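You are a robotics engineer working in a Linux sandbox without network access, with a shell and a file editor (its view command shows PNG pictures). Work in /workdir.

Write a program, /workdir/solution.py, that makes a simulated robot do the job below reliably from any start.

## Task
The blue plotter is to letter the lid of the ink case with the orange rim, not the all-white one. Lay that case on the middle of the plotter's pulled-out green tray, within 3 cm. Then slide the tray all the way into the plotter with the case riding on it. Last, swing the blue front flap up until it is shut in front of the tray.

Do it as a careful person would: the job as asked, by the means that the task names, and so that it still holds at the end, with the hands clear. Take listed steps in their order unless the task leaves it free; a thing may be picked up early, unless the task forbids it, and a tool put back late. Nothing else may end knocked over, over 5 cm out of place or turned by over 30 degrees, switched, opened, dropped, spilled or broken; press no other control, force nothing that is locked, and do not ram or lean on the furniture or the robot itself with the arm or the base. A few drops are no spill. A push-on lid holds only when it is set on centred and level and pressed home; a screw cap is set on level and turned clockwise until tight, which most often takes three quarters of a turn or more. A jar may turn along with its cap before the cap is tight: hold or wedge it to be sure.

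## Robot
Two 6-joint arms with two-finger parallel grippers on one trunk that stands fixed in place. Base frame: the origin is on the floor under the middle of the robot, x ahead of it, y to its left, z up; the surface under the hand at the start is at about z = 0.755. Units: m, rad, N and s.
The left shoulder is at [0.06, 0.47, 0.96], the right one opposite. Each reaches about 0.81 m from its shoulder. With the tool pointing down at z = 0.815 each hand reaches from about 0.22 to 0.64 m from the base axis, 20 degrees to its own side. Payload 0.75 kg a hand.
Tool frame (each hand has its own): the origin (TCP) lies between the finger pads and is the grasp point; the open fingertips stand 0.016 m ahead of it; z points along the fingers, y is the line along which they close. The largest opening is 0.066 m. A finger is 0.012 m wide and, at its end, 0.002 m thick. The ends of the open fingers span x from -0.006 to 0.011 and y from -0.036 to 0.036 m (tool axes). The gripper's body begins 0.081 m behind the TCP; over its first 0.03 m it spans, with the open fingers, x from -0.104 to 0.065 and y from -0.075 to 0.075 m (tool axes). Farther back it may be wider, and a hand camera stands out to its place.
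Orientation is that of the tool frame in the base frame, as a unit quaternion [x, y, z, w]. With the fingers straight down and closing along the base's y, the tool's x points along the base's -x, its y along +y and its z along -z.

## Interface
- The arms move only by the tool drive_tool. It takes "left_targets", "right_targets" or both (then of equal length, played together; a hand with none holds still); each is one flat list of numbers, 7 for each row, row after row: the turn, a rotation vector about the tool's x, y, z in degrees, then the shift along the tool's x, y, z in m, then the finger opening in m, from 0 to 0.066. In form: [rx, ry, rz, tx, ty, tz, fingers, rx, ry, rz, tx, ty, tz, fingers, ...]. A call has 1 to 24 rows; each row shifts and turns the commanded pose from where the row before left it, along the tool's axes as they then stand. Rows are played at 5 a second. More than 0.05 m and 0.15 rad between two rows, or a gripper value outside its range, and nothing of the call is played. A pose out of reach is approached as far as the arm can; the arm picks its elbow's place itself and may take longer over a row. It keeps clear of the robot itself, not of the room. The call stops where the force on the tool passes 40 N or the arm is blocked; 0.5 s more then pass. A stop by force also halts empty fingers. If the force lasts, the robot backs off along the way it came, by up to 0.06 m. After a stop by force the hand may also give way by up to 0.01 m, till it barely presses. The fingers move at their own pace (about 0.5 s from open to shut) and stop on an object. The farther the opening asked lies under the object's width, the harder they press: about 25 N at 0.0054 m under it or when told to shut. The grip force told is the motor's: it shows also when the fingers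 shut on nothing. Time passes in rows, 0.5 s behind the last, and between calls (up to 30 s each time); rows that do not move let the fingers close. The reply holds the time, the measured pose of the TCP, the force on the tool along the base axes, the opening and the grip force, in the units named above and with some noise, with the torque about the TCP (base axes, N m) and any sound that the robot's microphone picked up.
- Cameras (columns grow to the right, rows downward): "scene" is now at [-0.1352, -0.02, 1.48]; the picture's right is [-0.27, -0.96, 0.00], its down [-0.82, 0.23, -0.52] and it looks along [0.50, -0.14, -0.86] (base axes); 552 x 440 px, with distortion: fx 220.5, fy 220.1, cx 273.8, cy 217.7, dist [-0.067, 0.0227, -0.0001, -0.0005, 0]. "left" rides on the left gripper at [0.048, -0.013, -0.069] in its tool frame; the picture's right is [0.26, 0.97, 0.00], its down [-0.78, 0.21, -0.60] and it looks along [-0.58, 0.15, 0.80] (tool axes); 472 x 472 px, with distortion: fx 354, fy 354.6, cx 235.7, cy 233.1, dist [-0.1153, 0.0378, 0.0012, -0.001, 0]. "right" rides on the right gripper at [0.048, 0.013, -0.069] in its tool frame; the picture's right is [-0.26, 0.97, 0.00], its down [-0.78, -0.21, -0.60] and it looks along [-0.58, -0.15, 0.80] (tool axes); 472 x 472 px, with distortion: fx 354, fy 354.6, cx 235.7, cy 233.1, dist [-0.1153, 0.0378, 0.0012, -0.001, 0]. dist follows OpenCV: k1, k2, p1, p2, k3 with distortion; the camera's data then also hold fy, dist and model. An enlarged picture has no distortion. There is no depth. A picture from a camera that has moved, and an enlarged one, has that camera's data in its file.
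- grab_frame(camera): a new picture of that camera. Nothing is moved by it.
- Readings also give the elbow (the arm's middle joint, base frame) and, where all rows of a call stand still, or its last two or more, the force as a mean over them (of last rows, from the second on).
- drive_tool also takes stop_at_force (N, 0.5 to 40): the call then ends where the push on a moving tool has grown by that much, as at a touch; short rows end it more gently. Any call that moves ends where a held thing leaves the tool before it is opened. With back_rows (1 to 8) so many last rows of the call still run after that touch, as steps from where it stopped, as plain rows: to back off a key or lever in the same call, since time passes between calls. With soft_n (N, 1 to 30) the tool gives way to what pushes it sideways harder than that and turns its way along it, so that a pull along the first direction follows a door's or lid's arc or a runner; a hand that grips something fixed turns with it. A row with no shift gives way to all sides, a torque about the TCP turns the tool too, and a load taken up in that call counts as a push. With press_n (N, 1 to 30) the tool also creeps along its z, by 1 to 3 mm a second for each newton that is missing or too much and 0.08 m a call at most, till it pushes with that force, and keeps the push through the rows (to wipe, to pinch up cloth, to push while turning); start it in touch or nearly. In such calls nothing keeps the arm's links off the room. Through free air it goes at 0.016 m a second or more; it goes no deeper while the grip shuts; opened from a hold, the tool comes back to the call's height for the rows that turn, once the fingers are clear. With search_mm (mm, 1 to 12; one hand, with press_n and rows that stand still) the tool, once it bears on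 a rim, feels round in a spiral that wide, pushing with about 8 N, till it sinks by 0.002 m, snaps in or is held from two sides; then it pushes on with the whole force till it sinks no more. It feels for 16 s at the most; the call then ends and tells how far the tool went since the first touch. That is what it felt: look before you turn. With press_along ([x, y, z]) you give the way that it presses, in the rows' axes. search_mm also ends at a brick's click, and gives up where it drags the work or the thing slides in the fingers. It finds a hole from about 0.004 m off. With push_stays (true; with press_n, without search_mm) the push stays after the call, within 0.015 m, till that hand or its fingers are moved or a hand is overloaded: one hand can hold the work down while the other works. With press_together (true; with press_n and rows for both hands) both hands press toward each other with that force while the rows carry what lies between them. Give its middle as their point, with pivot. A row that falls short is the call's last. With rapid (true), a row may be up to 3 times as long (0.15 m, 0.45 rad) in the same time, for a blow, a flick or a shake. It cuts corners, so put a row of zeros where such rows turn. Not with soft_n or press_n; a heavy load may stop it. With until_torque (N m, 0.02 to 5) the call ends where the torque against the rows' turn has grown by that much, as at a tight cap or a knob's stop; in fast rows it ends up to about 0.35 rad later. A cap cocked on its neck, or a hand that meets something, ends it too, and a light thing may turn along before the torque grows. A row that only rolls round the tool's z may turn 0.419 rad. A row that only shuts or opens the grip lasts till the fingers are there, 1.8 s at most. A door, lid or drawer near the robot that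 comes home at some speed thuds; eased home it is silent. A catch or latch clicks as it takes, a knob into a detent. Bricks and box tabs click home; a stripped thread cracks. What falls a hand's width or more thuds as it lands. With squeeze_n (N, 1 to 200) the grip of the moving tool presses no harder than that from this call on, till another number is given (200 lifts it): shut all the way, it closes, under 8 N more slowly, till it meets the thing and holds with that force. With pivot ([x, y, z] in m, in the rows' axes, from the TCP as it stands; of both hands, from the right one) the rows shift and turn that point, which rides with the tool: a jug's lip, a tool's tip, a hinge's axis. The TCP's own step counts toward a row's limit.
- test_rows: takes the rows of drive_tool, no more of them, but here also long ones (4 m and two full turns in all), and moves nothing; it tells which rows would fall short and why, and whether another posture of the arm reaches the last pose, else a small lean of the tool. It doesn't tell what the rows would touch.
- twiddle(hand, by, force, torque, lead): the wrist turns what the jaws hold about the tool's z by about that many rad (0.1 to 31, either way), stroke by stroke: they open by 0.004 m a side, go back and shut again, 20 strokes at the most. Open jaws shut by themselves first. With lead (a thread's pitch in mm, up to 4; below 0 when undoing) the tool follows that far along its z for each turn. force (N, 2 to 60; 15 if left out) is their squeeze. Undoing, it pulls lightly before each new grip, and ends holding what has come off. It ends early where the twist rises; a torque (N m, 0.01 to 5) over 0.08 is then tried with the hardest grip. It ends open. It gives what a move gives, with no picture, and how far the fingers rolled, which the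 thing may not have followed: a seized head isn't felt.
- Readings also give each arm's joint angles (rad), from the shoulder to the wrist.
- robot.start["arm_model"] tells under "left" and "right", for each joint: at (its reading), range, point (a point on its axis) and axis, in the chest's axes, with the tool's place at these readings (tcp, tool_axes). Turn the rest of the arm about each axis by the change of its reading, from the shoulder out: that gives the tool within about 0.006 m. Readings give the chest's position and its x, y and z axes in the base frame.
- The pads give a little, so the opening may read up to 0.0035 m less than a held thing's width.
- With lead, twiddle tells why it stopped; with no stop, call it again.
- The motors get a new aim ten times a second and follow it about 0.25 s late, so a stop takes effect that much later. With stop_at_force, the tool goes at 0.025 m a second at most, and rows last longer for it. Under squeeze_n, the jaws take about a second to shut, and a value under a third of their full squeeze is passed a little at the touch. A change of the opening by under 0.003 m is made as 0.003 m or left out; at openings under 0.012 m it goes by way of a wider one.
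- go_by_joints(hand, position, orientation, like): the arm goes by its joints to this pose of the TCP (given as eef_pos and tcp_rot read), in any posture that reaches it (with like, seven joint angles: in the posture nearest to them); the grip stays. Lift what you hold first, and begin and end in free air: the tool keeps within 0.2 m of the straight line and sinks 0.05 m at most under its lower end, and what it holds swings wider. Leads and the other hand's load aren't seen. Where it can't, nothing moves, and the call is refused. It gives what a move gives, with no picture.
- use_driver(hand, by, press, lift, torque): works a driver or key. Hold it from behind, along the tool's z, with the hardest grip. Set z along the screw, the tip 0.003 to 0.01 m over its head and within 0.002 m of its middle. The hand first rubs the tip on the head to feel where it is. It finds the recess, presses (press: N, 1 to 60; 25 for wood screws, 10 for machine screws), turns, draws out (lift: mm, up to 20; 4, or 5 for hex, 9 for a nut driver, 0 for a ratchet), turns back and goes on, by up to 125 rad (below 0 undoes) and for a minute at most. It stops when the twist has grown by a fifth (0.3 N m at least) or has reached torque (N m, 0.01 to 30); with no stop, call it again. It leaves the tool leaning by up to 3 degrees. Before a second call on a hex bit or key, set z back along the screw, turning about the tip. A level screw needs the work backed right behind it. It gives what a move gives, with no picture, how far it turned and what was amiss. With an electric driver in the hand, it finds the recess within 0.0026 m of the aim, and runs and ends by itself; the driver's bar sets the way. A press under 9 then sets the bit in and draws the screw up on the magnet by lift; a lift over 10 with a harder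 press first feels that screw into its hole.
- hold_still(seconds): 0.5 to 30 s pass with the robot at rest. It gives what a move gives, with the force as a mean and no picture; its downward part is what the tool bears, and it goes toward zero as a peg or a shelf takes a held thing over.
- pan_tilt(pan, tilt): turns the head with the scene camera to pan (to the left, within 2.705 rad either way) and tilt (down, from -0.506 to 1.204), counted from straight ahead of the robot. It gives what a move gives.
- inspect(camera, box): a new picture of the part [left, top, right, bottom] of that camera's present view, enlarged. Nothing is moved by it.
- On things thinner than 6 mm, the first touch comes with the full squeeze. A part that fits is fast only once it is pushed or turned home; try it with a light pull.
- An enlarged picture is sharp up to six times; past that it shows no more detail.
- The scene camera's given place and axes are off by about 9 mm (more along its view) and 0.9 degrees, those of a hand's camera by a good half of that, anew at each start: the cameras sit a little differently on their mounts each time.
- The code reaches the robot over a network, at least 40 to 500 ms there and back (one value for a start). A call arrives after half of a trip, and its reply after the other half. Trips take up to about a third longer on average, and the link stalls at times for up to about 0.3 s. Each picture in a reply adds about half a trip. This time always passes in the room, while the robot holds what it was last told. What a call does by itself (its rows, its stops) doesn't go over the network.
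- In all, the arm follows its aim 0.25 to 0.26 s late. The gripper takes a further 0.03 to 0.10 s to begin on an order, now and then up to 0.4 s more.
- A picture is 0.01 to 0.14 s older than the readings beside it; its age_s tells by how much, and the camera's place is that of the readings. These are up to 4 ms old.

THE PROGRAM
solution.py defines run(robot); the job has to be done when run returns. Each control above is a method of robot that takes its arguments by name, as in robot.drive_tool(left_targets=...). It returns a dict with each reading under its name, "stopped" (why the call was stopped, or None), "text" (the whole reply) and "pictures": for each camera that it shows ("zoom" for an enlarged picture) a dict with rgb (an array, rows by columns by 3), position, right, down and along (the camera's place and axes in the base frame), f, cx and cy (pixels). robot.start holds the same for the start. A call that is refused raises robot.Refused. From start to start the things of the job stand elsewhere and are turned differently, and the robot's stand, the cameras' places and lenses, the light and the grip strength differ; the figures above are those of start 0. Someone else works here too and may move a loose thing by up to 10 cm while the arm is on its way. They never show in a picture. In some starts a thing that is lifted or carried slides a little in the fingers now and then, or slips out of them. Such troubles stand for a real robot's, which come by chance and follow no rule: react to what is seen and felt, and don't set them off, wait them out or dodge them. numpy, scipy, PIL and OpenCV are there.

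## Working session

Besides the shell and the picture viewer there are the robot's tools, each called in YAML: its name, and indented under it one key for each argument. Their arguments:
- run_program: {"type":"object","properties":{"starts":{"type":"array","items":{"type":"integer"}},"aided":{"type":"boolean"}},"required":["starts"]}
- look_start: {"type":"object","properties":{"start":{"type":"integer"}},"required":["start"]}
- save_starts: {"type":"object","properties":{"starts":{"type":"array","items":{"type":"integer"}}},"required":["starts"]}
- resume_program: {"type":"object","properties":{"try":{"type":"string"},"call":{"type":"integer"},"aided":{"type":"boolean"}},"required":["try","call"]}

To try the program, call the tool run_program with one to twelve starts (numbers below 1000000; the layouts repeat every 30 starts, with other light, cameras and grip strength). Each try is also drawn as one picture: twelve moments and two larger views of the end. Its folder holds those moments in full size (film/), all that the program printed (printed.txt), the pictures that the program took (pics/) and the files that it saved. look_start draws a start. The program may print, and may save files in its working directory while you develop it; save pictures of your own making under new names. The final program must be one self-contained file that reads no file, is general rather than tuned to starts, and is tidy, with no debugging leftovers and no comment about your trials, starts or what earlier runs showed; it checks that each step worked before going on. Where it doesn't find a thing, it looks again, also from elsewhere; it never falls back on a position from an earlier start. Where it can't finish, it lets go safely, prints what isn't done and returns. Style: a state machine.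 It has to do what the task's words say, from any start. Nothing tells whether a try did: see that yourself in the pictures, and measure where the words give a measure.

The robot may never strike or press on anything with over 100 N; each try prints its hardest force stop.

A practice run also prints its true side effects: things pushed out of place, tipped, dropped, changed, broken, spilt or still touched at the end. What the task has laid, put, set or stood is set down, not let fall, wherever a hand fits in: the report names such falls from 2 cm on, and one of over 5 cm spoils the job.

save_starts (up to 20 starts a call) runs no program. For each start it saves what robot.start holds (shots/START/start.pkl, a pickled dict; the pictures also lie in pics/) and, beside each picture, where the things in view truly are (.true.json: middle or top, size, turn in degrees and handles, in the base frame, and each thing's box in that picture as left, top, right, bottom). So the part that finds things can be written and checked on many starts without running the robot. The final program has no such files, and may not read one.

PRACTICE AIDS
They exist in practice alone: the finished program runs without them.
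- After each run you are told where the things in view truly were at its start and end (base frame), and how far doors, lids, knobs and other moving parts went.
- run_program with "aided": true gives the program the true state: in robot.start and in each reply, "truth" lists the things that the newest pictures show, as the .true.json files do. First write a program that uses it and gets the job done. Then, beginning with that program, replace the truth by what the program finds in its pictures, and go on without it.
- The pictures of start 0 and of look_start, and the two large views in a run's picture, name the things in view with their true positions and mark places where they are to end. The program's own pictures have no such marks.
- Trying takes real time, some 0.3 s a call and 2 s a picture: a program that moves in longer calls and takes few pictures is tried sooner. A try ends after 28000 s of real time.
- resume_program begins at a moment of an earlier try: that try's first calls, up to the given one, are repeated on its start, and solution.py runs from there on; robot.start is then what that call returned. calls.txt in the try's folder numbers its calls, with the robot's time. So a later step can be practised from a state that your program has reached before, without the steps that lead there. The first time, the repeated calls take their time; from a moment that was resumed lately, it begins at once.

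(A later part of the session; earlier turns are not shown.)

```bash
cd /workdir && cat src/d_plan.py src/dev.py build.sh lg.sh; cat t8.py
```

```text
# ---------------------------------------------------------------- planning

# The tool's poses in the first two are given in the frame of the case.
Transfer = namedtuple("Transfer", "cost arm lookout grasp hold goal")
Drag = namedtuple("Drag", "cost arm lookout stroke")
Stance = namedtuple("Stance", "arm push_leans flap_lean flap_y")

# From the grasp: where the hand looks from afar, where it looks from near, and the grasp itself.
APPROACH = np.array([shift(0.025, 0, -0.085), shift(0, 0, -0.03), np.eye(4)])
TILTS = np.arange(-5, 41, 7.5) * DEG
DRAG_OPENING = 0.03


def resting_joints(arm, eye):
    """Joints that keep the arm off the work and out of the sight from the eye (base frame)."""
    room, hand = arm.room, arm.hand
    bearing, radius, height = combinations(np.arange(-90, 136, 15) * DEG * SIDE[hand],
                                           (0.18, 0.3, 0.42), (1.0, 1.1))
    readings = (shift(*shoulder(hand)[:2], 0) @ turn("z", bearing) @ shift(radius, 0, height)
                @ leaning(0, 0))
    joints = solve_joints(hand, readings)
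    tools = arm.true_pose(readings)
    known = ((box_distance(place(readings)[:, :2], *np.array(room.PLATFORM)[:, :2]) < 0.17)
             | (box_distance(place(tools)[:, :2], (TABLE_FRONT, TABLE_RIGHT), (0, TABLE_LEFT)) < 0.1))
    roomy = room.clearance(hand, joints, tools, OPEN) > 0.02

    tray = combinations((-0.07, 0, 0.05), (-0.12, -0.04, 0.04, 0.12), [TRAY_Z]).T
    table = combinations((-0.2, -0.1), (-0.2, 0.1, 0.17, 0.24, 0.31), [TABLE_Z]).T
    sights = transform(room.plotter, np.vstack([tray, table])) - eye
    sights /= np.linalg.norm(sights, axis=1)[:, None]
    centres, radii = arm.outline(joints)
    off_sight = np.linalg.norm(np.cross((centres - eye)[:, :, None], sights), axis=-1) - radii[:, None]
    hiding = np.clip(1 - off_sight.min(1) / 0.04, 0, 1).mean(1)
    to_other = np.linalg.norm(centres - shoulder(arm.other.hand), axis=-1).min(1)
    cost = (6 * hiding + 2 * radius + 8 * np.maximum(0.85 - to_other, 0)
            + 0.1 * np.abs(joints - arm.joints)[:, 0])
    return joints[np.where(known & roomy, cost, np.inf).argmin()]


def viewpoints(arms, target, count):
    """Up to count (arm, tool) pairs, each from another side, whose hand camera sees the target."""
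    bearing, tilt = combinations(np.arange(-75, 76, 15) * DEG, np.array([-10, 0, 10, 20]) * DEG)
    options = []
    for rank, arm in enumerate(arms):
        aim = transform(arm.camera, [[0, -0.035, 0.3]])[0]
        tools = shift(*target) @ leaning(bearing, tilt) @ shift(*-aim)
        costs = arm.strain(tools) + 0.2 * bearing ** 2 + 2 * tilt ** 2 + 0.8 * rank
        options += [option for option in zip(costs, bearing, tools, [arm] * len(tools))
                    if np.isfinite(option[0])]
    chosen = []
    for _, side, tool, arm in sorted(options, key=lambda option: option[0]):
        if all(abs(side - taken) > 25 * DEG for taken, _, _ in chosen):
            chosen.append((side, arm, tool))
    return [(arm, tool) for _, arm, tool in chosen[:count]]


def holding(yaw, tilt, roll=0.0):
    """The tool's pose in the frame of a case that it takes across its width."""
    hold = turn("z", yaw) @ turn("x", roll) @ leaning(0, tilt) @ shift(*-PINCH)
    lowest = transform(hold, fingertips(OPEN))[..., 2].min(-1)
    return shift(0, 0, 0.003 - CASE_SIZE[2] - lowest) @ hold


def approach_strain(arm, grasps):
    return arm.path_strain(grasps[..., None, :, :] @ APPROACH)


def carrying_path(room, start, goal, spin):
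    """Poses of the case from above start to above goal: low, but clear of all on the way."""
    distance = np.linalg.norm(place(goal - start)[:2])
    shares = np.linspace(0, 1, int(max(distance / 0.015, abs(spin) / 0.07)) + 2)
    points = place(start) + shares[:, None] * place(goal - start)
    needed = room.top_under(points, 0.055) + 0.014 + CASE_SIZE[2]
    needed[0] = max(needed[0], start[2, 3])
    heights = (needed - 0.7 * distance * np.abs(shares - shares[:, None])).max(1)
    return shift(points[:, 0], points[:, 1], heights) @ turn("z", heading(start) + spin * shares)


def best_carry(arm, start, goal, in_hand):
    """The cost and the tool's poses of a carry, turning the case the better way round."""
    spin = wrap(heading(goal) - heading(start))
    paths = [carrying_path(arm.room, start, goal, angle) @ inverse(in_hand)
             for angle in (spin, spin - np.copysign(2 * np.pi, spin)) if abs(angle) < 1.4 * np.pi]
    return min(((arm.path_strain(path, CASE_SIZE[1]), path) for path in paths), key=lambda way: way[0])


def best_transfer(arm, case, goals, goal_costs):
    """The easiest way for this arm to take the case to one of the goals; None if there is none."""
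    flip, level, roll, skew = combinations((0, np.pi), range(len(TILTS)), np.arange(-12, 13, 4) * DEG,
                                           np.array([-8, 0, 8]) * DEG)
    level = level.astype(int)
    grasps = holding(flip + skew, TILTS[level], roll)
    taking = (approach_strain(arm, case @ grasps) + (roll / 0.14) ** 2 + 0.5 * (skew / 0.14) ** 2
              + (TILTS[level] - 0.3) ** 2)
    putting = approach_strain(arm, goals[:, None] @ holding(0, TILTS)) + goal_costs[:, None]
    spin = wrap(heading(goals)[:, None] - heading(case) - flip)
    costs = taking + putting[:, level] + 0.1 * np.abs(spin)
    best, tried = None, set()
    for index in np.argsort(costs, axis=None)[:2000]:
        i, j = np.unravel_index(index, costs.shape)
        if not np.isfinite(costs[i, j]) or len(tried) > 60 or (best and costs[i, j] >= best.cost):
            break
        if (i, flip[j], level[j]) not in tried:
            tried.add((i, flip[j], level[j]))
            hold, goal = holding(flip[j], TILTS[level[j]]), goals[i] @ turn("z", -flip[j])
            lifted = case @ grasps[j] @ inverse(hold)
            cost = costs[i, j] + 0.3 * best_carry(arm, drawn_in(arm, lifted), goal, inverse(hold))[0]
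            if np.isfinite(cost) and (best is None or cost < best.cost):
                best = Transfer(cost, arm, grasps[j] @ APPROACH[0], grasps[j], hold, goal)
    return best


def drawn_in(arm, case):
    """The pose of a tilted case drawn toward the arm's shoulder, so that it can be held level."""
    toward = transform(inverse(arm.room.plotter), [shoulder(arm.hand)])[0] - place(case)
    way = toward[:2] / np.linalg.norm(toward[:2])
    return shift(*way * HAND_LENGTH * np.sin(slope(case)), 0) @ levelled(case, case[2, 3])


def plan_transfer(arms, case):
    """How the case gets onto the tray: at once, or first to a place that the other arm reaches."""
    yaws = np.arange(0, 360, 15) * DEG
    x, yaw = combinations((0.0, -0.006), yaws)
    on_tray = shift(x, 0, TRAY_Z + CASE_SIZE[2]) @ turn("z", yaw)
    tray_costs = 30 * np.abs(x)
    plans = [best_transfer(arm, case, on_tray, tray_costs + 0.3 * rank) for rank, arm in enumerate(arms)]
    if min([plan.cost for plan in plans if plan], default=np.inf) > 3:
        x, y, yaw = combinations((-0.185, -0.15), np.arange(-0.1, 0.26, 0.035), yaws)
        on_table = shift(x, y, TABLE_Z + CASE_SIZE[2]) @ turn("z", yaw)
        free = arms[0].room.top_under(place(on_table), 0.06) == TABLE_Z
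        onward = np.inf
        for arm in arms:
            putting = approach_strain(arm, on_tray[:, None] @ holding(0, TILTS)).min(0)
            taking = approach_strain(arm, on_table[:, None] @ holding(0, TILTS))
            either_end = (taking + putting).min(1).reshape(-1, 2, len(yaws) // 2).min(1, keepdims=True)
            onward = np.minimum(onward, either_end.repeat(2, 1).ravel())
        usable = free & np.isfinite(onward)
        if usable.any():
            plans += [best_transfer(arm, case, on_table[usable], onward[usable] + 3) for arm in arms]
    return min(filter(None, plans), key=lambda plan: plan.cost, default=None)


def plan_drag(arms, case):
    """How two fingertips on its lid draw the case over the table to where a hand can take it."""
    way, length = combinations(np.arange(0, 360, 15) * DEG, np.arange(0.04, 0.161, 0.02))
    moves = shift(length * np.cos(way), length * np.sin(way), 0)
    passing = case @ shift(*np.moveaxis(place(moves)[:, None] * np.linspace(0.3, 1, 5)[:, None], -1, 0))
    corners = transform(passing, box_corners(*CASE_SIZE[:2] / 2, [0.0]))
    free = ((arms[0].room.top_under(corners, 0.01) < case[2, 3] - CASE_SIZE[2] + 0.008)
            & (corners[..., 0] > TABLE_FRONT + 0.005) & (corners[..., 0] < 0.04)).all((1, 2))
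    grasps = (case @ moves)[:, None] @ holding(*combinations((0, np.pi), TILTS[2:]))
    onward = 2 * np.min([approach_strain(arm, grasps).min(1) for arm in arms], 0) + 3 * length
    onward = np.where(free, onward, np.inf)
    best_moves = np.argsort(onward)[:12]

    bearing, tilt = combinations(np.arange(0, 360, 15) * DEG, np.arange(4, 53, 8) * DEG)
    touches = turn("z", bearing) @ shift(-0.01, 0, 0) @ leaning(0, tilt) @ shift(*-LOWER_TIP)
    strokes = np.stack([np.stack([shift(0, 0, 0.02) @ touches, touches, move @ touches,
                                  shift(0, 0, 0.03) @ move @ touches], 1) for move in moves[best_moves]])
    lookouts = touches @ APPROACH[0]
    plans = []
    for arm in arms:
        costs = (arm.path_strain(case @ strokes, DRAG_OPENING) + arm.strain(case @ lookouts)
                 + onward[best_moves, None] + tilt ** 2 + 3.5)
        i, j = np.unravel_index(costs.argmin(), costs.shape)
        if np.isfinite(costs[i, j]):
            plans.append(Drag(costs[i, j], arm, lookouts[j], strokes[i, j]))
    return min(plans, key=lambda plan: plan.cost, default=None)


def plan_next_move(arms, case):
    transfer = plan_transfer(arms, case)
    if transfer and transfer.cost < 3.5:
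        return transfer
    return min(filter(None, (transfer, plan_drag(arms, case))), key=lambda plan: plan.cost, default=None)


def tip_at(lean, x, y, z):
    """The tool's pose with the leading corner of its shut fingertips at this place."""
    return shift(x, y, z) @ lean @ shift(*-UPPER_TIP)


def on_flap(lean, y, radius, rise):
    """The tool's pose with its tip at radius from the flap's hinge, by rise above the level."""
    return tip_at(lean, HINGE_X - radius * np.cos(rise), y, HINGE_Z + radius * np.sin(rise))


def plan_stance(arms):
    """The arm that pushes the tray and lifts the flap, and how it leans its hand for each."""
    bearings = np.arange(-50, 51, 5) * DEG
    stances = []
    room = arms[0].room
    room.tray_out = False
    for rank, arm in enumerate(arms):
        bearing, swing, tilt = combinations(bearings, np.array([-12, 0, 12]) * DEG,
                                            np.array([35, 42, 49, 54]) * DEG)
        shares = np.linspace(0, 1, 7)
        push_leans = leaning(bearing[:, None] + swing[:, None] * shares, tilt[:, None])
        stations = HANDLE_X - 0.03 + (TRAY_TRAVEL + 0.03) * shares
        pushing = (arm.path_strain(tip_at(push_leans, stations, 0, HANDLE_Z), 0.0)
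                   + bearing ** 2 + 4 * swing ** 2 + 2 * (tilt - 49 * DEG) ** 2)
        bearing, tilt, y = combinations(bearings, np.array([44, 49]) * DEG,
                                        (-0.14, -0.11, -0.08, 0.08, 0.11, 0.14))
        flap_leans = leaning(bearing, tilt)
        arc = on_flap(flap_leans[:, None], y[:, None], np.array([0.125, 0.08, 0.08, 0.075, 0.075]),
                      np.array([-3, -5, 30, 60, 93]) * DEG)
        lifting = (arm.path_strain(arc, 0.0) + 1.5 * bearing ** 2 + 40 * (tilt - 49 * DEG) ** 2
                   + np.abs(y))
        i, j = pushing.argmin(), lifting.argmin()
        stances.append((pushing[i] + lifting[j] + 0.5 * rank,
                        Stance(arm, push_leans[i, [0, -1]], flap_leans[j], y[j])))
    room.tray_out = True
    cost, stance = min(stances, key=lambda option: option[0])
    return stance if np.isfinite(cost) else None


# ======== development hooks
import time as _time, builtins as _b
_logf = open('log.txt', 'w')
def print(*a):
    _b.print(*a, file=_logf, flush=True)
    if not str(a[0]).startswith((' ', '=')): _b.print(str(a[0])[:110])
np.set_printoptions(precision=4, suppress=True, linewidth=220)
def _p(T): return "(%.4f %.4f %.4f)" % tuple(place(T))
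def _c(T): return "None" if T is None else "%s h%.1f s%.1f" % (_p(T), np.degrees(heading(T)), np.degrees(slope(T)))
class _Spy:
    def __init__(s, robot): s._r = robot; s.start = robot.start; s.Refused = robot.Refused; s.n = 0; s.clock = 0; s.truth = None
    def __getattr__(s, name):
        f = getattr(s._r, name)
        def g(**kw):
            r = f(**kw); s.n += 1; s.clock = r.get("clock", s.clock)
            for line in r.get("text", "").split("\n"):
                if "sound" in line or "heard" in line or "click" in line or "thud" in line: print("   SOUND", line[:200])
            if r.get("stopped"): print("   STOP", r["stopped"][:260])
            if r.get("truth") and name in ("grab_frame", "inspect"):
                print("   truth", [(t["name"][-8:], t.get("now", t.get("centre")), t.get("yaw"), t.get("tilt")) for t in r["truth"] if any(k in t["name"] for k in ("ink", "flap", "bed"))])
            return r
        return g
_follow = Arm.follow
def _f(self, path, free=True, **o):
    st = _follow(self, path, free, **o)
    print("  #%d t%.1f %s follow n%d %s tool %s err %s F %s open %.4f q %s" % (self.robot.n, self.robot.clock, self.hand[0], len(path), "free" if free else "cont", _p(self.tool), np.round(place(self.tool - self.tool_at(path[-1])) * 1000, 1), self.force, self.opening, np.round(self.joints, 2)))
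    return st
Arm.follow = _f
_press = Arm.press
def _pr(self, *a, **k):
    r = _press(self, *a, **k); print("  pressed", r, "tip", self.tip, "F", self.force, "clicked", self.clicked); return r
Arm.press = _pr
_correct = Arm.correct
def _co(self, tool):
    old = self.tool; _correct(self, tool)
    print("  #%d correct by %s mm %s deg -> place_err %s turn_err %s mount %s n%d" % (self.robot.n, np.round(place(tool - old) * 1000, 1), np.round(np.degrees(step_between(old, tool)[3:]), 1), np.round(self.place_error * 1000, 1), np.round(np.degrees(step_between(np.eye(4), self.turn_error)[3:]), 1), np.round(self.mount_error * 1000, 1), len(self.finger_views)))
Arm.correct = _co
def _log(name, show):
    f = globals()[name]
    def g(*a, **k):
        t = _time.process_time(); r = f(*a, **k); print("  %s -> %s [%.1fs]" % (name, show(r), _time.process_time() - t)); return r
    globals()[name] = g
_log("find_orange_case", _c); _log("find_white_case", _c); _log("spot_plotter", _c)
_log("shows_tray", str)
_log("fit_tray", lambda r: None if r is None else "ok")
_log("plan_next_move", lambda p: p and "%s %s cost %.2f %s" % (type(p).__name__, p.arm.hand, p.cost, "tilt %.0f roll %.0f goal %s" % (np.degrees(np.arcsin(-p.hold[2, 0])), np.degrees(np.arcsin(p.grasp[2, 1])), _c(p.goal)) if isinstance(p, Transfer) else place(p.stroke[2] - p.stroke[1])))
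def _state(name):
    f = getattr(Job, name)
    def g(self, *a):
        print("== %s  (call %d, t %.1f)" % (name, self.robot.n, self.robot.clock)); r = f(self, *a)
        if name == "find_plotter": print("  plotter", _c(self.room.plotter))
        if name == "check_hold": print("  in hand vs plan", step_between(inverse(self.plan.hold), self.in_hand) * [1000, 1000, 1000, 57.3, 57.3, 57.3])
        if name == "press_home": print("  reached", r)
        return r
    setattr(Job, name, g)
for _n in "find_plotter find_case approach drag grasp carry set_down check_case push_tray lift_flap latch_flap back_off check_hold feel_table survey sight_white_case".split(): _state(_n)
def run(robot):
    Job(_Spy(robot)).run()
#!/bin/bash
cd /workdir
cat src/a_head.py src/c_vision.py src/b_arm.py $(ls src/d_plan.py src/e_job.py 2>/dev/null) > prog.py
if [ -n "$1" ]; then cat prog.py src/$1.py > solution.py; else cp prog.py solution.py; fi
python3 -m py_compile solution.py
#!/bin/bash
# lg.sh run [pattern]: compact log
grep -v "^   truth" runs/$1/log.txt | sed 's/ q \[.*//; s/ open 0.0659//' | grep -E "${2:-.}" | cut -c1-${3:-170}
from t4 import *
rng=np.random.default_rng(int(sys.argv[1]))
def valid(room,o):
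    c=transform(o,box_corners(*CASE_SIZE[:2]/2,[0.0]))
    pts=np.linspace(c,np.roll(c,-1,0),5).reshape(-1,3)
    if o[0,3]<-0.22 or pts[:,0].max()>0.04: return False
    return (room.top_under(pts,0.002)==TABLE_Z).all()
def chain(arms,o):
    out=[]
    for k in range(5):
        pl=plan_next_move(arms,o)
        if pl is None: return out+['NONE'],False
        if isinstance(pl,Drag):
            out.append('%s-drag%.1f'%(pl.arm.hand[0],pl.cost)); o=o@shift(*place(pl.stroke[2]-pl.stroke[1]))
        else:
            out.append('%s%.1f'%(pl.arm.hand[0],pl.cost))
            if pl.goal[2,3]>0.79: return out,True
            o=pl.goal
        arms=[pl.arm,pl.arm.other]
    return out+['LOOP'],False
if __name__=='__main__':
  bad=tot=0
  for s in (map(int,sys.argv[3:]) if len(sys.argv)>3 else range(30)):
    P,o,w,st,room,arms=setup(s); n=0; res=[]
    while n<int(sys.argv[2]):
        a=rng.uniform(0,2*np.pi); r=rng.uniform(0.05,0.1)
        m=shift(r*np.cos(a),r*np.sin(a),0)@o
        if not valid(room,m): continue
        n+=1; tot+=1
        out,ok=chain(arms,m)
        if not ok: bad+=1; res.append('(%.3f %.3f %.0f) %s'%(m[0,3],m[1,3],np.degrees(heading(m)),out))
    print(s,'orig (%.3f %.3f %.0f)'%(o[0,3],o[1,3],np.degrees(heading(o))),'bad',len(res),*res[:4],flush=True)
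  print(bad,tot)
```

```bash
cd /workdir && cat src/c_vision.py; ls runs
```

```text
# ---------------------------------------------------------------- pictures

class View:
    """A picture with its camera's lens and pose."""

    def __init__(self, picture, frame=np.eye(4)):
        self.rgb = np.asarray(picture["rgb"], np.float32)
        self.size = np.array(self.rgb.shape[1::-1])
        self.focal = np.array([picture["f"], picture.get("fy", picture["f"])], float)
        self.centre = np.array([picture["cx"], picture["cy"]], float)
        self.dist = np.array(picture.get("dist", np.zeros(5)), float)
        axes = np.array([picture["right"], picture["down"], picture["along"]], float).T
        self.pose = frame @ make_pose(picture["position"], Rotation.from_matrix(axes).as_matrix())

    def pixels(self, local):
        """The pixels of points given in the camera's own frame."""
        depth = np.maximum(local[..., 2], 1e-3)
        x, y = np.clip(local[..., 0] / depth, -3, 3), np.clip(local[..., 1] / depth, -3, 3)
        k1, k2, p1, p2, k3 = self.dist
        r2 = x * x + y * y
        scale = 1 + r2 * (k1 + r2 * (k2 + r2 * k3))
        bent = np.stack([x * scale + 2 * p1 * x * y + p2 * (r2 + 2 * x * x),
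                         y * scale + 2 * p2 * x * y + p1 * (r2 + 2 * y * y)], -1)
        return bent * self.focal + self.centre

    def project(self, points):
        return self.pixels(transform(inverse(self.pose), points))

    def rays(self, pixels):
        """Undistorted image coordinates (x / z, y / z) of pixels."""
        flat = ((np.asarray(pixels, float) - self.centre) / self.focal).reshape(-1, 1, 2)
        return cv2.undistortPoints(flat, np.eye(3), self.dist)[:, 0]

    def on_plane(self, pixels, height):
        rays = self.rays(pixels)
        ways = np.c_[rays, np.ones(len(rays))] @ self.pose[:3, :3].T
        return place(self.pose) + ways * ((height - self.pose[2, 3]) / np.minimum(ways[:, 2:], -1e-3))

    def shows(self, pixels, border=0):
        return ((pixels >= border) & (pixels <= self.size - 1 - border)).all(-1)


def sample(image, pixels):
    if image.ndim == 3:
        return np.stack([sample(image[..., k], pixels) for k in range(3)], -1)
    return map_coordinates(image, [pixels[..., 1], pixels[..., 0]], order=1, mode="nearest")


def blur(image, sigma):
    return cv2.GaussianBlur(image, (0, 0), sigma)


def colour_masks(view):
    """Which pixels have the tray's green, the plotter's blue and the colour of wood."""
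    red, green, blue = np.moveaxis(blur(view.rgb, 0.8), -1, 0)
    greenness = (green - np.maximum(red, blue)) / (green + 20)
    clear = (greenness > 0.06) & (green > 60)
    level = max(0.5 * np.percentile(greenness[clear], 70), 0.04) if clear.any() else 1
    return ((greenness > level) & (green > 45),
            (blue > 1.25 * red + 8) & (blue > 1.1 * green + 5),
            (red > 1.12 * green) & (green > 1.2 * blue) & (red > 60))


def outlines(mask, least_area):
    found = cv2.findContours(mask.astype(np.uint8), cv2.RETR_CCOMP, cv2.CHAIN_APPROX_NONE)
    if not found[0]:
        return []
    return [outline[:, 0] for outline, links in zip(found[0], found[1][0])
            if links[3] < 0 and cv2.contourArea(outline) >= least_area]


def box_corners(half_x, half_y, heights):
    return np.array([[x * half_x, y * half_y, z] for z in heights
                     for x, y in ((-1, -1), (1, -1), (1, 1), (-1, 1))])


# ---------------------------------------------------------------- seeing the fingers

def finger_outline(side, opening):
    """The edge of a finger as its camera sees it: along one flank, round the tip and back."""
    points = np.array([LOWER_TIP + [0.0054, 0.0143, -0.03], LOWER_TIP, UPPER_TIP,
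                       UPPER_TIP + [-0.0123, 0.003, -0.04]])
    points[:, 1] = side * (points[:, 1] + opening / 2)
    return points


def locate_camera(views, mount):
    """How far a hand's camera sits from its stated place, by the open fingers' dark outline."""
    view = views[0]
    points, normals = [], []
    for side in (-1, 1):
        edge = finger_outline(side, OPEN)
        seen = view.pixels(transform(inverse(mount), edge))
        for k, shares in enumerate((np.linspace(0.45, 0.97, 10), np.linspace(0.1, 0.9, 6),
                                    np.linspace(0.03, 0.7, 10))):
            way = (seen[k + 1] - seen[k]) / np.linalg.norm(seen[k + 1] - seen[k])
            points += [edge[k] + share * (edge[k + 1] - edge[k]) for share in shares]
            normals += [side * np.array([-way[1], way[0]])] * len(shares)
    points, normals = np.array(points), np.array(normals)
    light = np.mean([np.clip(each.rgb.max(-1), 30, 140) for each in views], 0) / 110

    def contrast(error, image, width):
        seen = view.pixels(transform(inverse(mount), points - error[..., None, :]))
        return sample(image, seen + width * normals) - sample(image, seen - width * normals)

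    grid = combinations(*[np.arange(-0.016, 0.0161, 0.002)] * 3).T
    error = grid[contrast(grid, blur(light, 4), 6).mean(-1).argmax()]
    for sigma in (3, 1.2):
        image = blur(light, sigma)
        simplex = error + np.vstack([np.zeros(3), 0.001 * np.eye(3)])
        error = minimize(lambda trial: -contrast(trial, image, 1.5 * sigma).mean(), error,
                         method="Nelder-Mead",
                         options={"initial_simplex": simplex, "xatol": 5e-5, "fatol": 1e-4}).x
    return error


def finger_mask(view, camera, opening):
    mask = np.zeros(view.rgb.shape[:2], np.uint8)
    for side in (-1, 1):
        edge = finger_outline(side, opening)
        seen = view.pixels(transform(inverse(camera), [edge[1] + 0.4 * (edge[0] - edge[1]), edge[1],
                                                       edge[2], edge[2] + 0.4 * (edge[3] - edge[2])]))
        seen[0] += 12 * (seen[0] - seen[1])
        seen[3] += 12 * (seen[3] - seen[2])
        cv2.fillConvexPoly(mask, cv2.convexHull(seen.astype(np.int32)), 1)
    return cv2.dilate(mask, np.ones((15, 15), np.uint8)) > 0


# ---------------------------------------------------------------- seeing the plotter

def spot_plotter(view):
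    """The plotter's rough pose in the base frame, by its pattern of colours; None if not seen."""
    masks = colour_masks(view)
    colours = np.select(masks, [1, 2, 3], 0)
    parts = ((1, 2.0, np.linspace(-0.06, 0.06, 5), np.linspace(-0.108, 0.108, 8), [TRAY_Z]),
             (2, 1.0, (-0.025, 0.0, 0.025), (-0.18, -0.145, 0.145, 0.18), [0.777]),
             (2, 1.0, [0.065], np.linspace(-0.23, 0.23, 12), [0.882]),
             (2, 1.0, [0.13], np.linspace(-0.23, 0.23, 12), [0.923]),
             (3, 1.0, (-0.12, -0.19), np.linspace(-0.23, 0.23, 8), [TABLE_Z]))
    model = np.vstack([combinations(xs, ys, zs, [colour], [weight]).T
                       for colour, weight, xs, ys, zs in parts])

    def best_near(centre, reach, spin, steps):
        x, y, yaw = combinations(*[c + np.linspace(-r, r, n) for c, r, n
                                   in zip(centre, (reach, reach, spin), steps)])
        pixels = view.project(transform(shift(x, y, 0) @ turn("z", yaw), model[:, :3]))
        index = np.clip(np.round(pixels).astype(int), 0, view.size - 1)
        seen = np.where(view.shows(pixels), colours[index[..., 1], index[..., 0]], 0)
        match = seen == model[:, 3]
        score = np.where(match, 1, np.where(seen == 0, -0.1, -1)) @ model[:, 4] / model[:, 4].sum()
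        enough = [match[:, model[:, 3] == colour].mean(1) > 0.12 for colour in (1, 2)]
        score = np.where(enough[0] & enough[1], score, -1)
        k = score.argmax()
        return score[k], (x[k], y[k], yaw[k])

    found = []
    for outline in sorted(outlines(masks[0], 25), key=len)[-10:]:
        middle = view.on_plane(outline.mean(0), TRAY_Z)[0]
        if np.hypot(*middle[:2]) < 1.4:
            _, rough = best_near((*middle[:2], 0), 0.1, np.pi, (9, 9, 49))
            found.append(best_near(rough, 0.025, 10 * DEG, (9, 9, 11)))
    if not found or max(found)[0] < 0.22:
        return None
    x, y, yaw = max(found)[1]
    return shift(x, y, 0) @ turn("z", yaw)


def fit_tray(view, pivot, spread, hidden=None):
    """The move of the camera about pivot that lays the pulled-out tray on its green patch.

    spread is the likely size of the three shifts and the three turns. Gives None if the patch
    does not have the tray's outline.
    """
    corners = box_corners(*TRAY_HALF, (TRAY_Z, TRAY_Z - TRAY_THICK))
    tray_area = cv2.contourArea(cv2.convexHull(view.project(corners).astype(np.float32)))
    patches = [outline for outline in outlines(colour_masks(view)[0], max(0.02 * tray_area, 30))
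               if np.abs(view.on_plane(outline.mean(0), TRAY_Z)[0, :2]).max() < 0.25]
    if not patches:
        return None
    pixels = np.vstack(patches)
    pixels = pixels[view.shows(pixels, 3)]
    if hidden is not None:
        pixels = pixels[~hidden[pixels[:, 1], pixels[:, 0]]]
    if len(pixels) < 80:
        return None
    rays = view.rays(pixels[::max(len(pixels) // 300, 1)])

    def correction(x):
        return shift(*pivot) @ twist(x * spread) @ inverse(shift(*pivot))

    def misses(x):
        local = transform(inverse(correction(x) @ view.pose), corners)
        flat = local[:, :2] / np.maximum(local[:, 2:], 0.01)
        hull = flat[cv2.convexHull(flat.astype(np.float32), returnPoints=False)[:, 0]]
        edges = np.roll(hull, -1, 0) - hull
        normals = edges[:, ::-1] * (1, -1) / np.linalg.norm(edges, axis=1)[:, None]
        return ((rays[:, None] - hull) * normals).sum(-1).max(1) * view.focal[0] + 0.8

    def residuals(x, width):
        miss = misses(x) / width
        return np.r_[np.sign(miss) * np.sqrt(np.log1p(miss ** 2)) * 0.5, x]

    x = np.zeros(6)
    for width in (25, 8, 3, 1):
        x = least_squares(residuals, x, args=(width,), max_nfev=30).x
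    miss = misses(x)
    on_edge = rays[np.abs(miss) < 2.5] * view.focal[0]
    if len(on_edge) < 0.5 * len(rays) or (miss > 5).mean() > 0.1 or np.abs(x).max() > 4:
        return None
    if cv2.contourArea(cv2.convexHull(on_edge.astype(np.float32))) < 0.4 * tray_area:
        return None
    return correction(x)


def shows_tray(view):
    """Whether a hand's picture from close by holds a large patch of the tray's green."""
    return bool(outlines(colour_masks(view)[0], 1200))


# ---------------------------------------------------------------- seeing the cases

def sharpen_quad(view, quad):
    """The corners of a pale patch, from straight lines fitted to its sides."""
    lines = []
    for start, end in zip(quad, np.roll(quad, -1, 0)):
        length = np.linalg.norm(end - start)
        normal = (end - start)[::-1] * (1, -1) / length
        normal *= np.sign(normal @ (start - quad.mean(0)))
        depths = np.linspace(-1, 1, 25) * np.clip(0.1 * normal @ (start - quad.mean(0)), 2.5, 5)
        points = start + np.linspace(0.12, 0.88, 20)[:, None] * (end - start)
        profile = sample(view.rgb[..., 2], points[:, None] + depths[:, None] * normal)
        middle = (profile.max(1) + profile.min(1))[:, None] / 2
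        inside = np.clip(0.5 + (profile - middle) / (0.3 * np.ptp(profile, axis=1)[:, None] + 1), 0, 1)
        edge = points + (depths[0] + (inside.sum(1) - 0.5) * (depths[1] - depths[0]))[:, None] * normal
        rays = view.rays(edge) * view.focal[0]
        dx, dy, x, y = cv2.fitLine(rays.astype(np.float32), cv2.DIST_L1, 0, 0.001, 0.001).ravel()
        lines.append([dy, -dx, (dx * y - dy * x) / view.focal[0]])
    corners = np.cross(np.roll(lines, 1, 0), lines)
    if np.abs(corners[:, 2]).min() < 0.1:
        return None
    return view.pixels(corners / corners[:, 2:])


def pale_quads(view):
    """The corners of all pale four-sided patches that lie wholly in the picture."""
    blue = blur(view.rgb[..., 2], 0.7)
    for level in range(60, 250, 18):
        for outline in outlines(blue > level, 120):
            hull = cv2.convexHull(outline)
            if not view.shows(outline, 1).all() or cv2.contourArea(outline) < 0.75 * cv2.contourArea(hull):
                continue
            for share in (0.015, 0.03, 0.05):
                quad = cv2.approxPolyDP(hull, share * cv2.arcLength(hull, True), True)
                if len(quad) == 4 and cv2.contourArea(quad) > 0.8 * cv2.contourArea(hull):
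                    quad = sharpen_quad(view, quad[:, 0].astype(float))
                    if quad is not None:
                        yield quad
                    break


def fit_rectangle(view, quad, size, height, spread):
    """How badly a nearly level rectangle fits these corners, and its pose."""
    rays = view.rays(quad)
    if cv2.contourArea(rays.astype(np.float32), oriented=True) > 0:
        rays = rays[::-1]
    corners = box_corners(*size / 2, [0.0])
    fits = []
    for first in (0, 1):
        seen = np.roll(rays, first, 0)
        _, turns, shifts, _ = cv2.solvePnPGeneric(corners, seen, np.eye(3), None, flags=cv2.SOLVEPNP_IPPE)
        for rotation, position in zip(turns, shifts):
            start = view.pose @ twist(np.r_[position.ravel(), rotation.ravel()])
            if not np.isfinite(start).all() or slope(start) > 70 * DEG:
                continue
            level = height(start)

            def residuals(x):
                pose = start @ twist(x)
                local = transform(inverse(view.pose) @ pose, corners)
                miss = (local[:, :2] / local[:, 2:] - seen).ravel() * view.focal[0]
                return np.r_[miss / 0.7, (pose[2, 3] - level) / spread[0], pose[2, :2] / spread[1]]

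            fit = least_squares(residuals, np.zeros(6), x_scale=[0.003] * 3 + [0.05] * 3, max_nfev=20)
            fits.append((np.linalg.norm(fit.fun), start @ twist(fit.x)))
    return min(fits, key=lambda fit: fit[0]) if fits else (np.inf, None)


def rim_colour(view, case):
    """The colour round a label as shares of the label's own white; black if it is not white."""
    def ring(half_x, half_y):
        corners = box_corners(half_x, half_y, [0.0])
        points = np.linspace(corners, np.roll(corners, -1, 0), 12)[2:-2].reshape(-1, 3)
        return sample(view.rgb, view.project(transform(case, points)))

    white = np.percentile(ring(*LABEL_SIZE / 2 - 0.004), 70, axis=0)
    if white.min() <= 0.65 * white.max():
        return np.zeros(3)
    return np.median(ring(*(LABEL_SIZE + CASE_SIZE[:2]) / 4), axis=0) / white


def find_orange_case(view, lid_height, spread):
    """The pose of the case whose pale label has an orange rim; None if it is not seen.

    lid_height(pose) tells how high a lid is likely to lie at that place, and spread how far
    its height and its slope may depart from that.
    """
    found = []
    for quad in pale_quads(view):
        miss, case = fit_rectangle(view, quad, LABEL_SIZE, lid_height, spread)
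        if miss < 5:
            red, green, blue = rim_colour(view, case)
            if red > 0.55 and red - green > 0.23 and red - blue > 0.4:
                found.append((miss, case))
    return min(found, key=lambda fit: fit[0])[1] if found else None


def find_white_case(view):
    """The pose of an all-white lid on the credenza; None if it is not seen."""
    found = []
    for quad in pale_quads(view):
        miss, case = fit_rectangle(view, quad, CASE_SIZE[:2], lambda pose: TABLE_Z + CASE_SIZE[2],
                                   (0.01, 0.05))
        if miss < 10 and slope(case) < 10 * DEG and box_distance(
                place(case), (TABLE_FRONT, TABLE_RIGHT, TABLE_Z), (0, TABLE_LEFT, TRAY_Z)) < 0.015:
            red, _, blue = rim_colour(view, case)
            if blue > 0.7 * red > 0.45:
                found.append((miss, case))
    return min(found, key=lambda fit: fit[0])[1] if found else None
002_start1
004_start0
005_start0
006_start0
007_start0
008_start0
009_start13
009_start2
009_start24
009_start5
010_start19
010_start24
010_start26
011_start1
011_start11
011_start16
011_start26
011_start3
011_start5
012_start30
012_start34
012_start36
012_start37
012_start38
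012_start39
012_start40
012_start42
012_start44
012_start45
012_start47
012_start48
```

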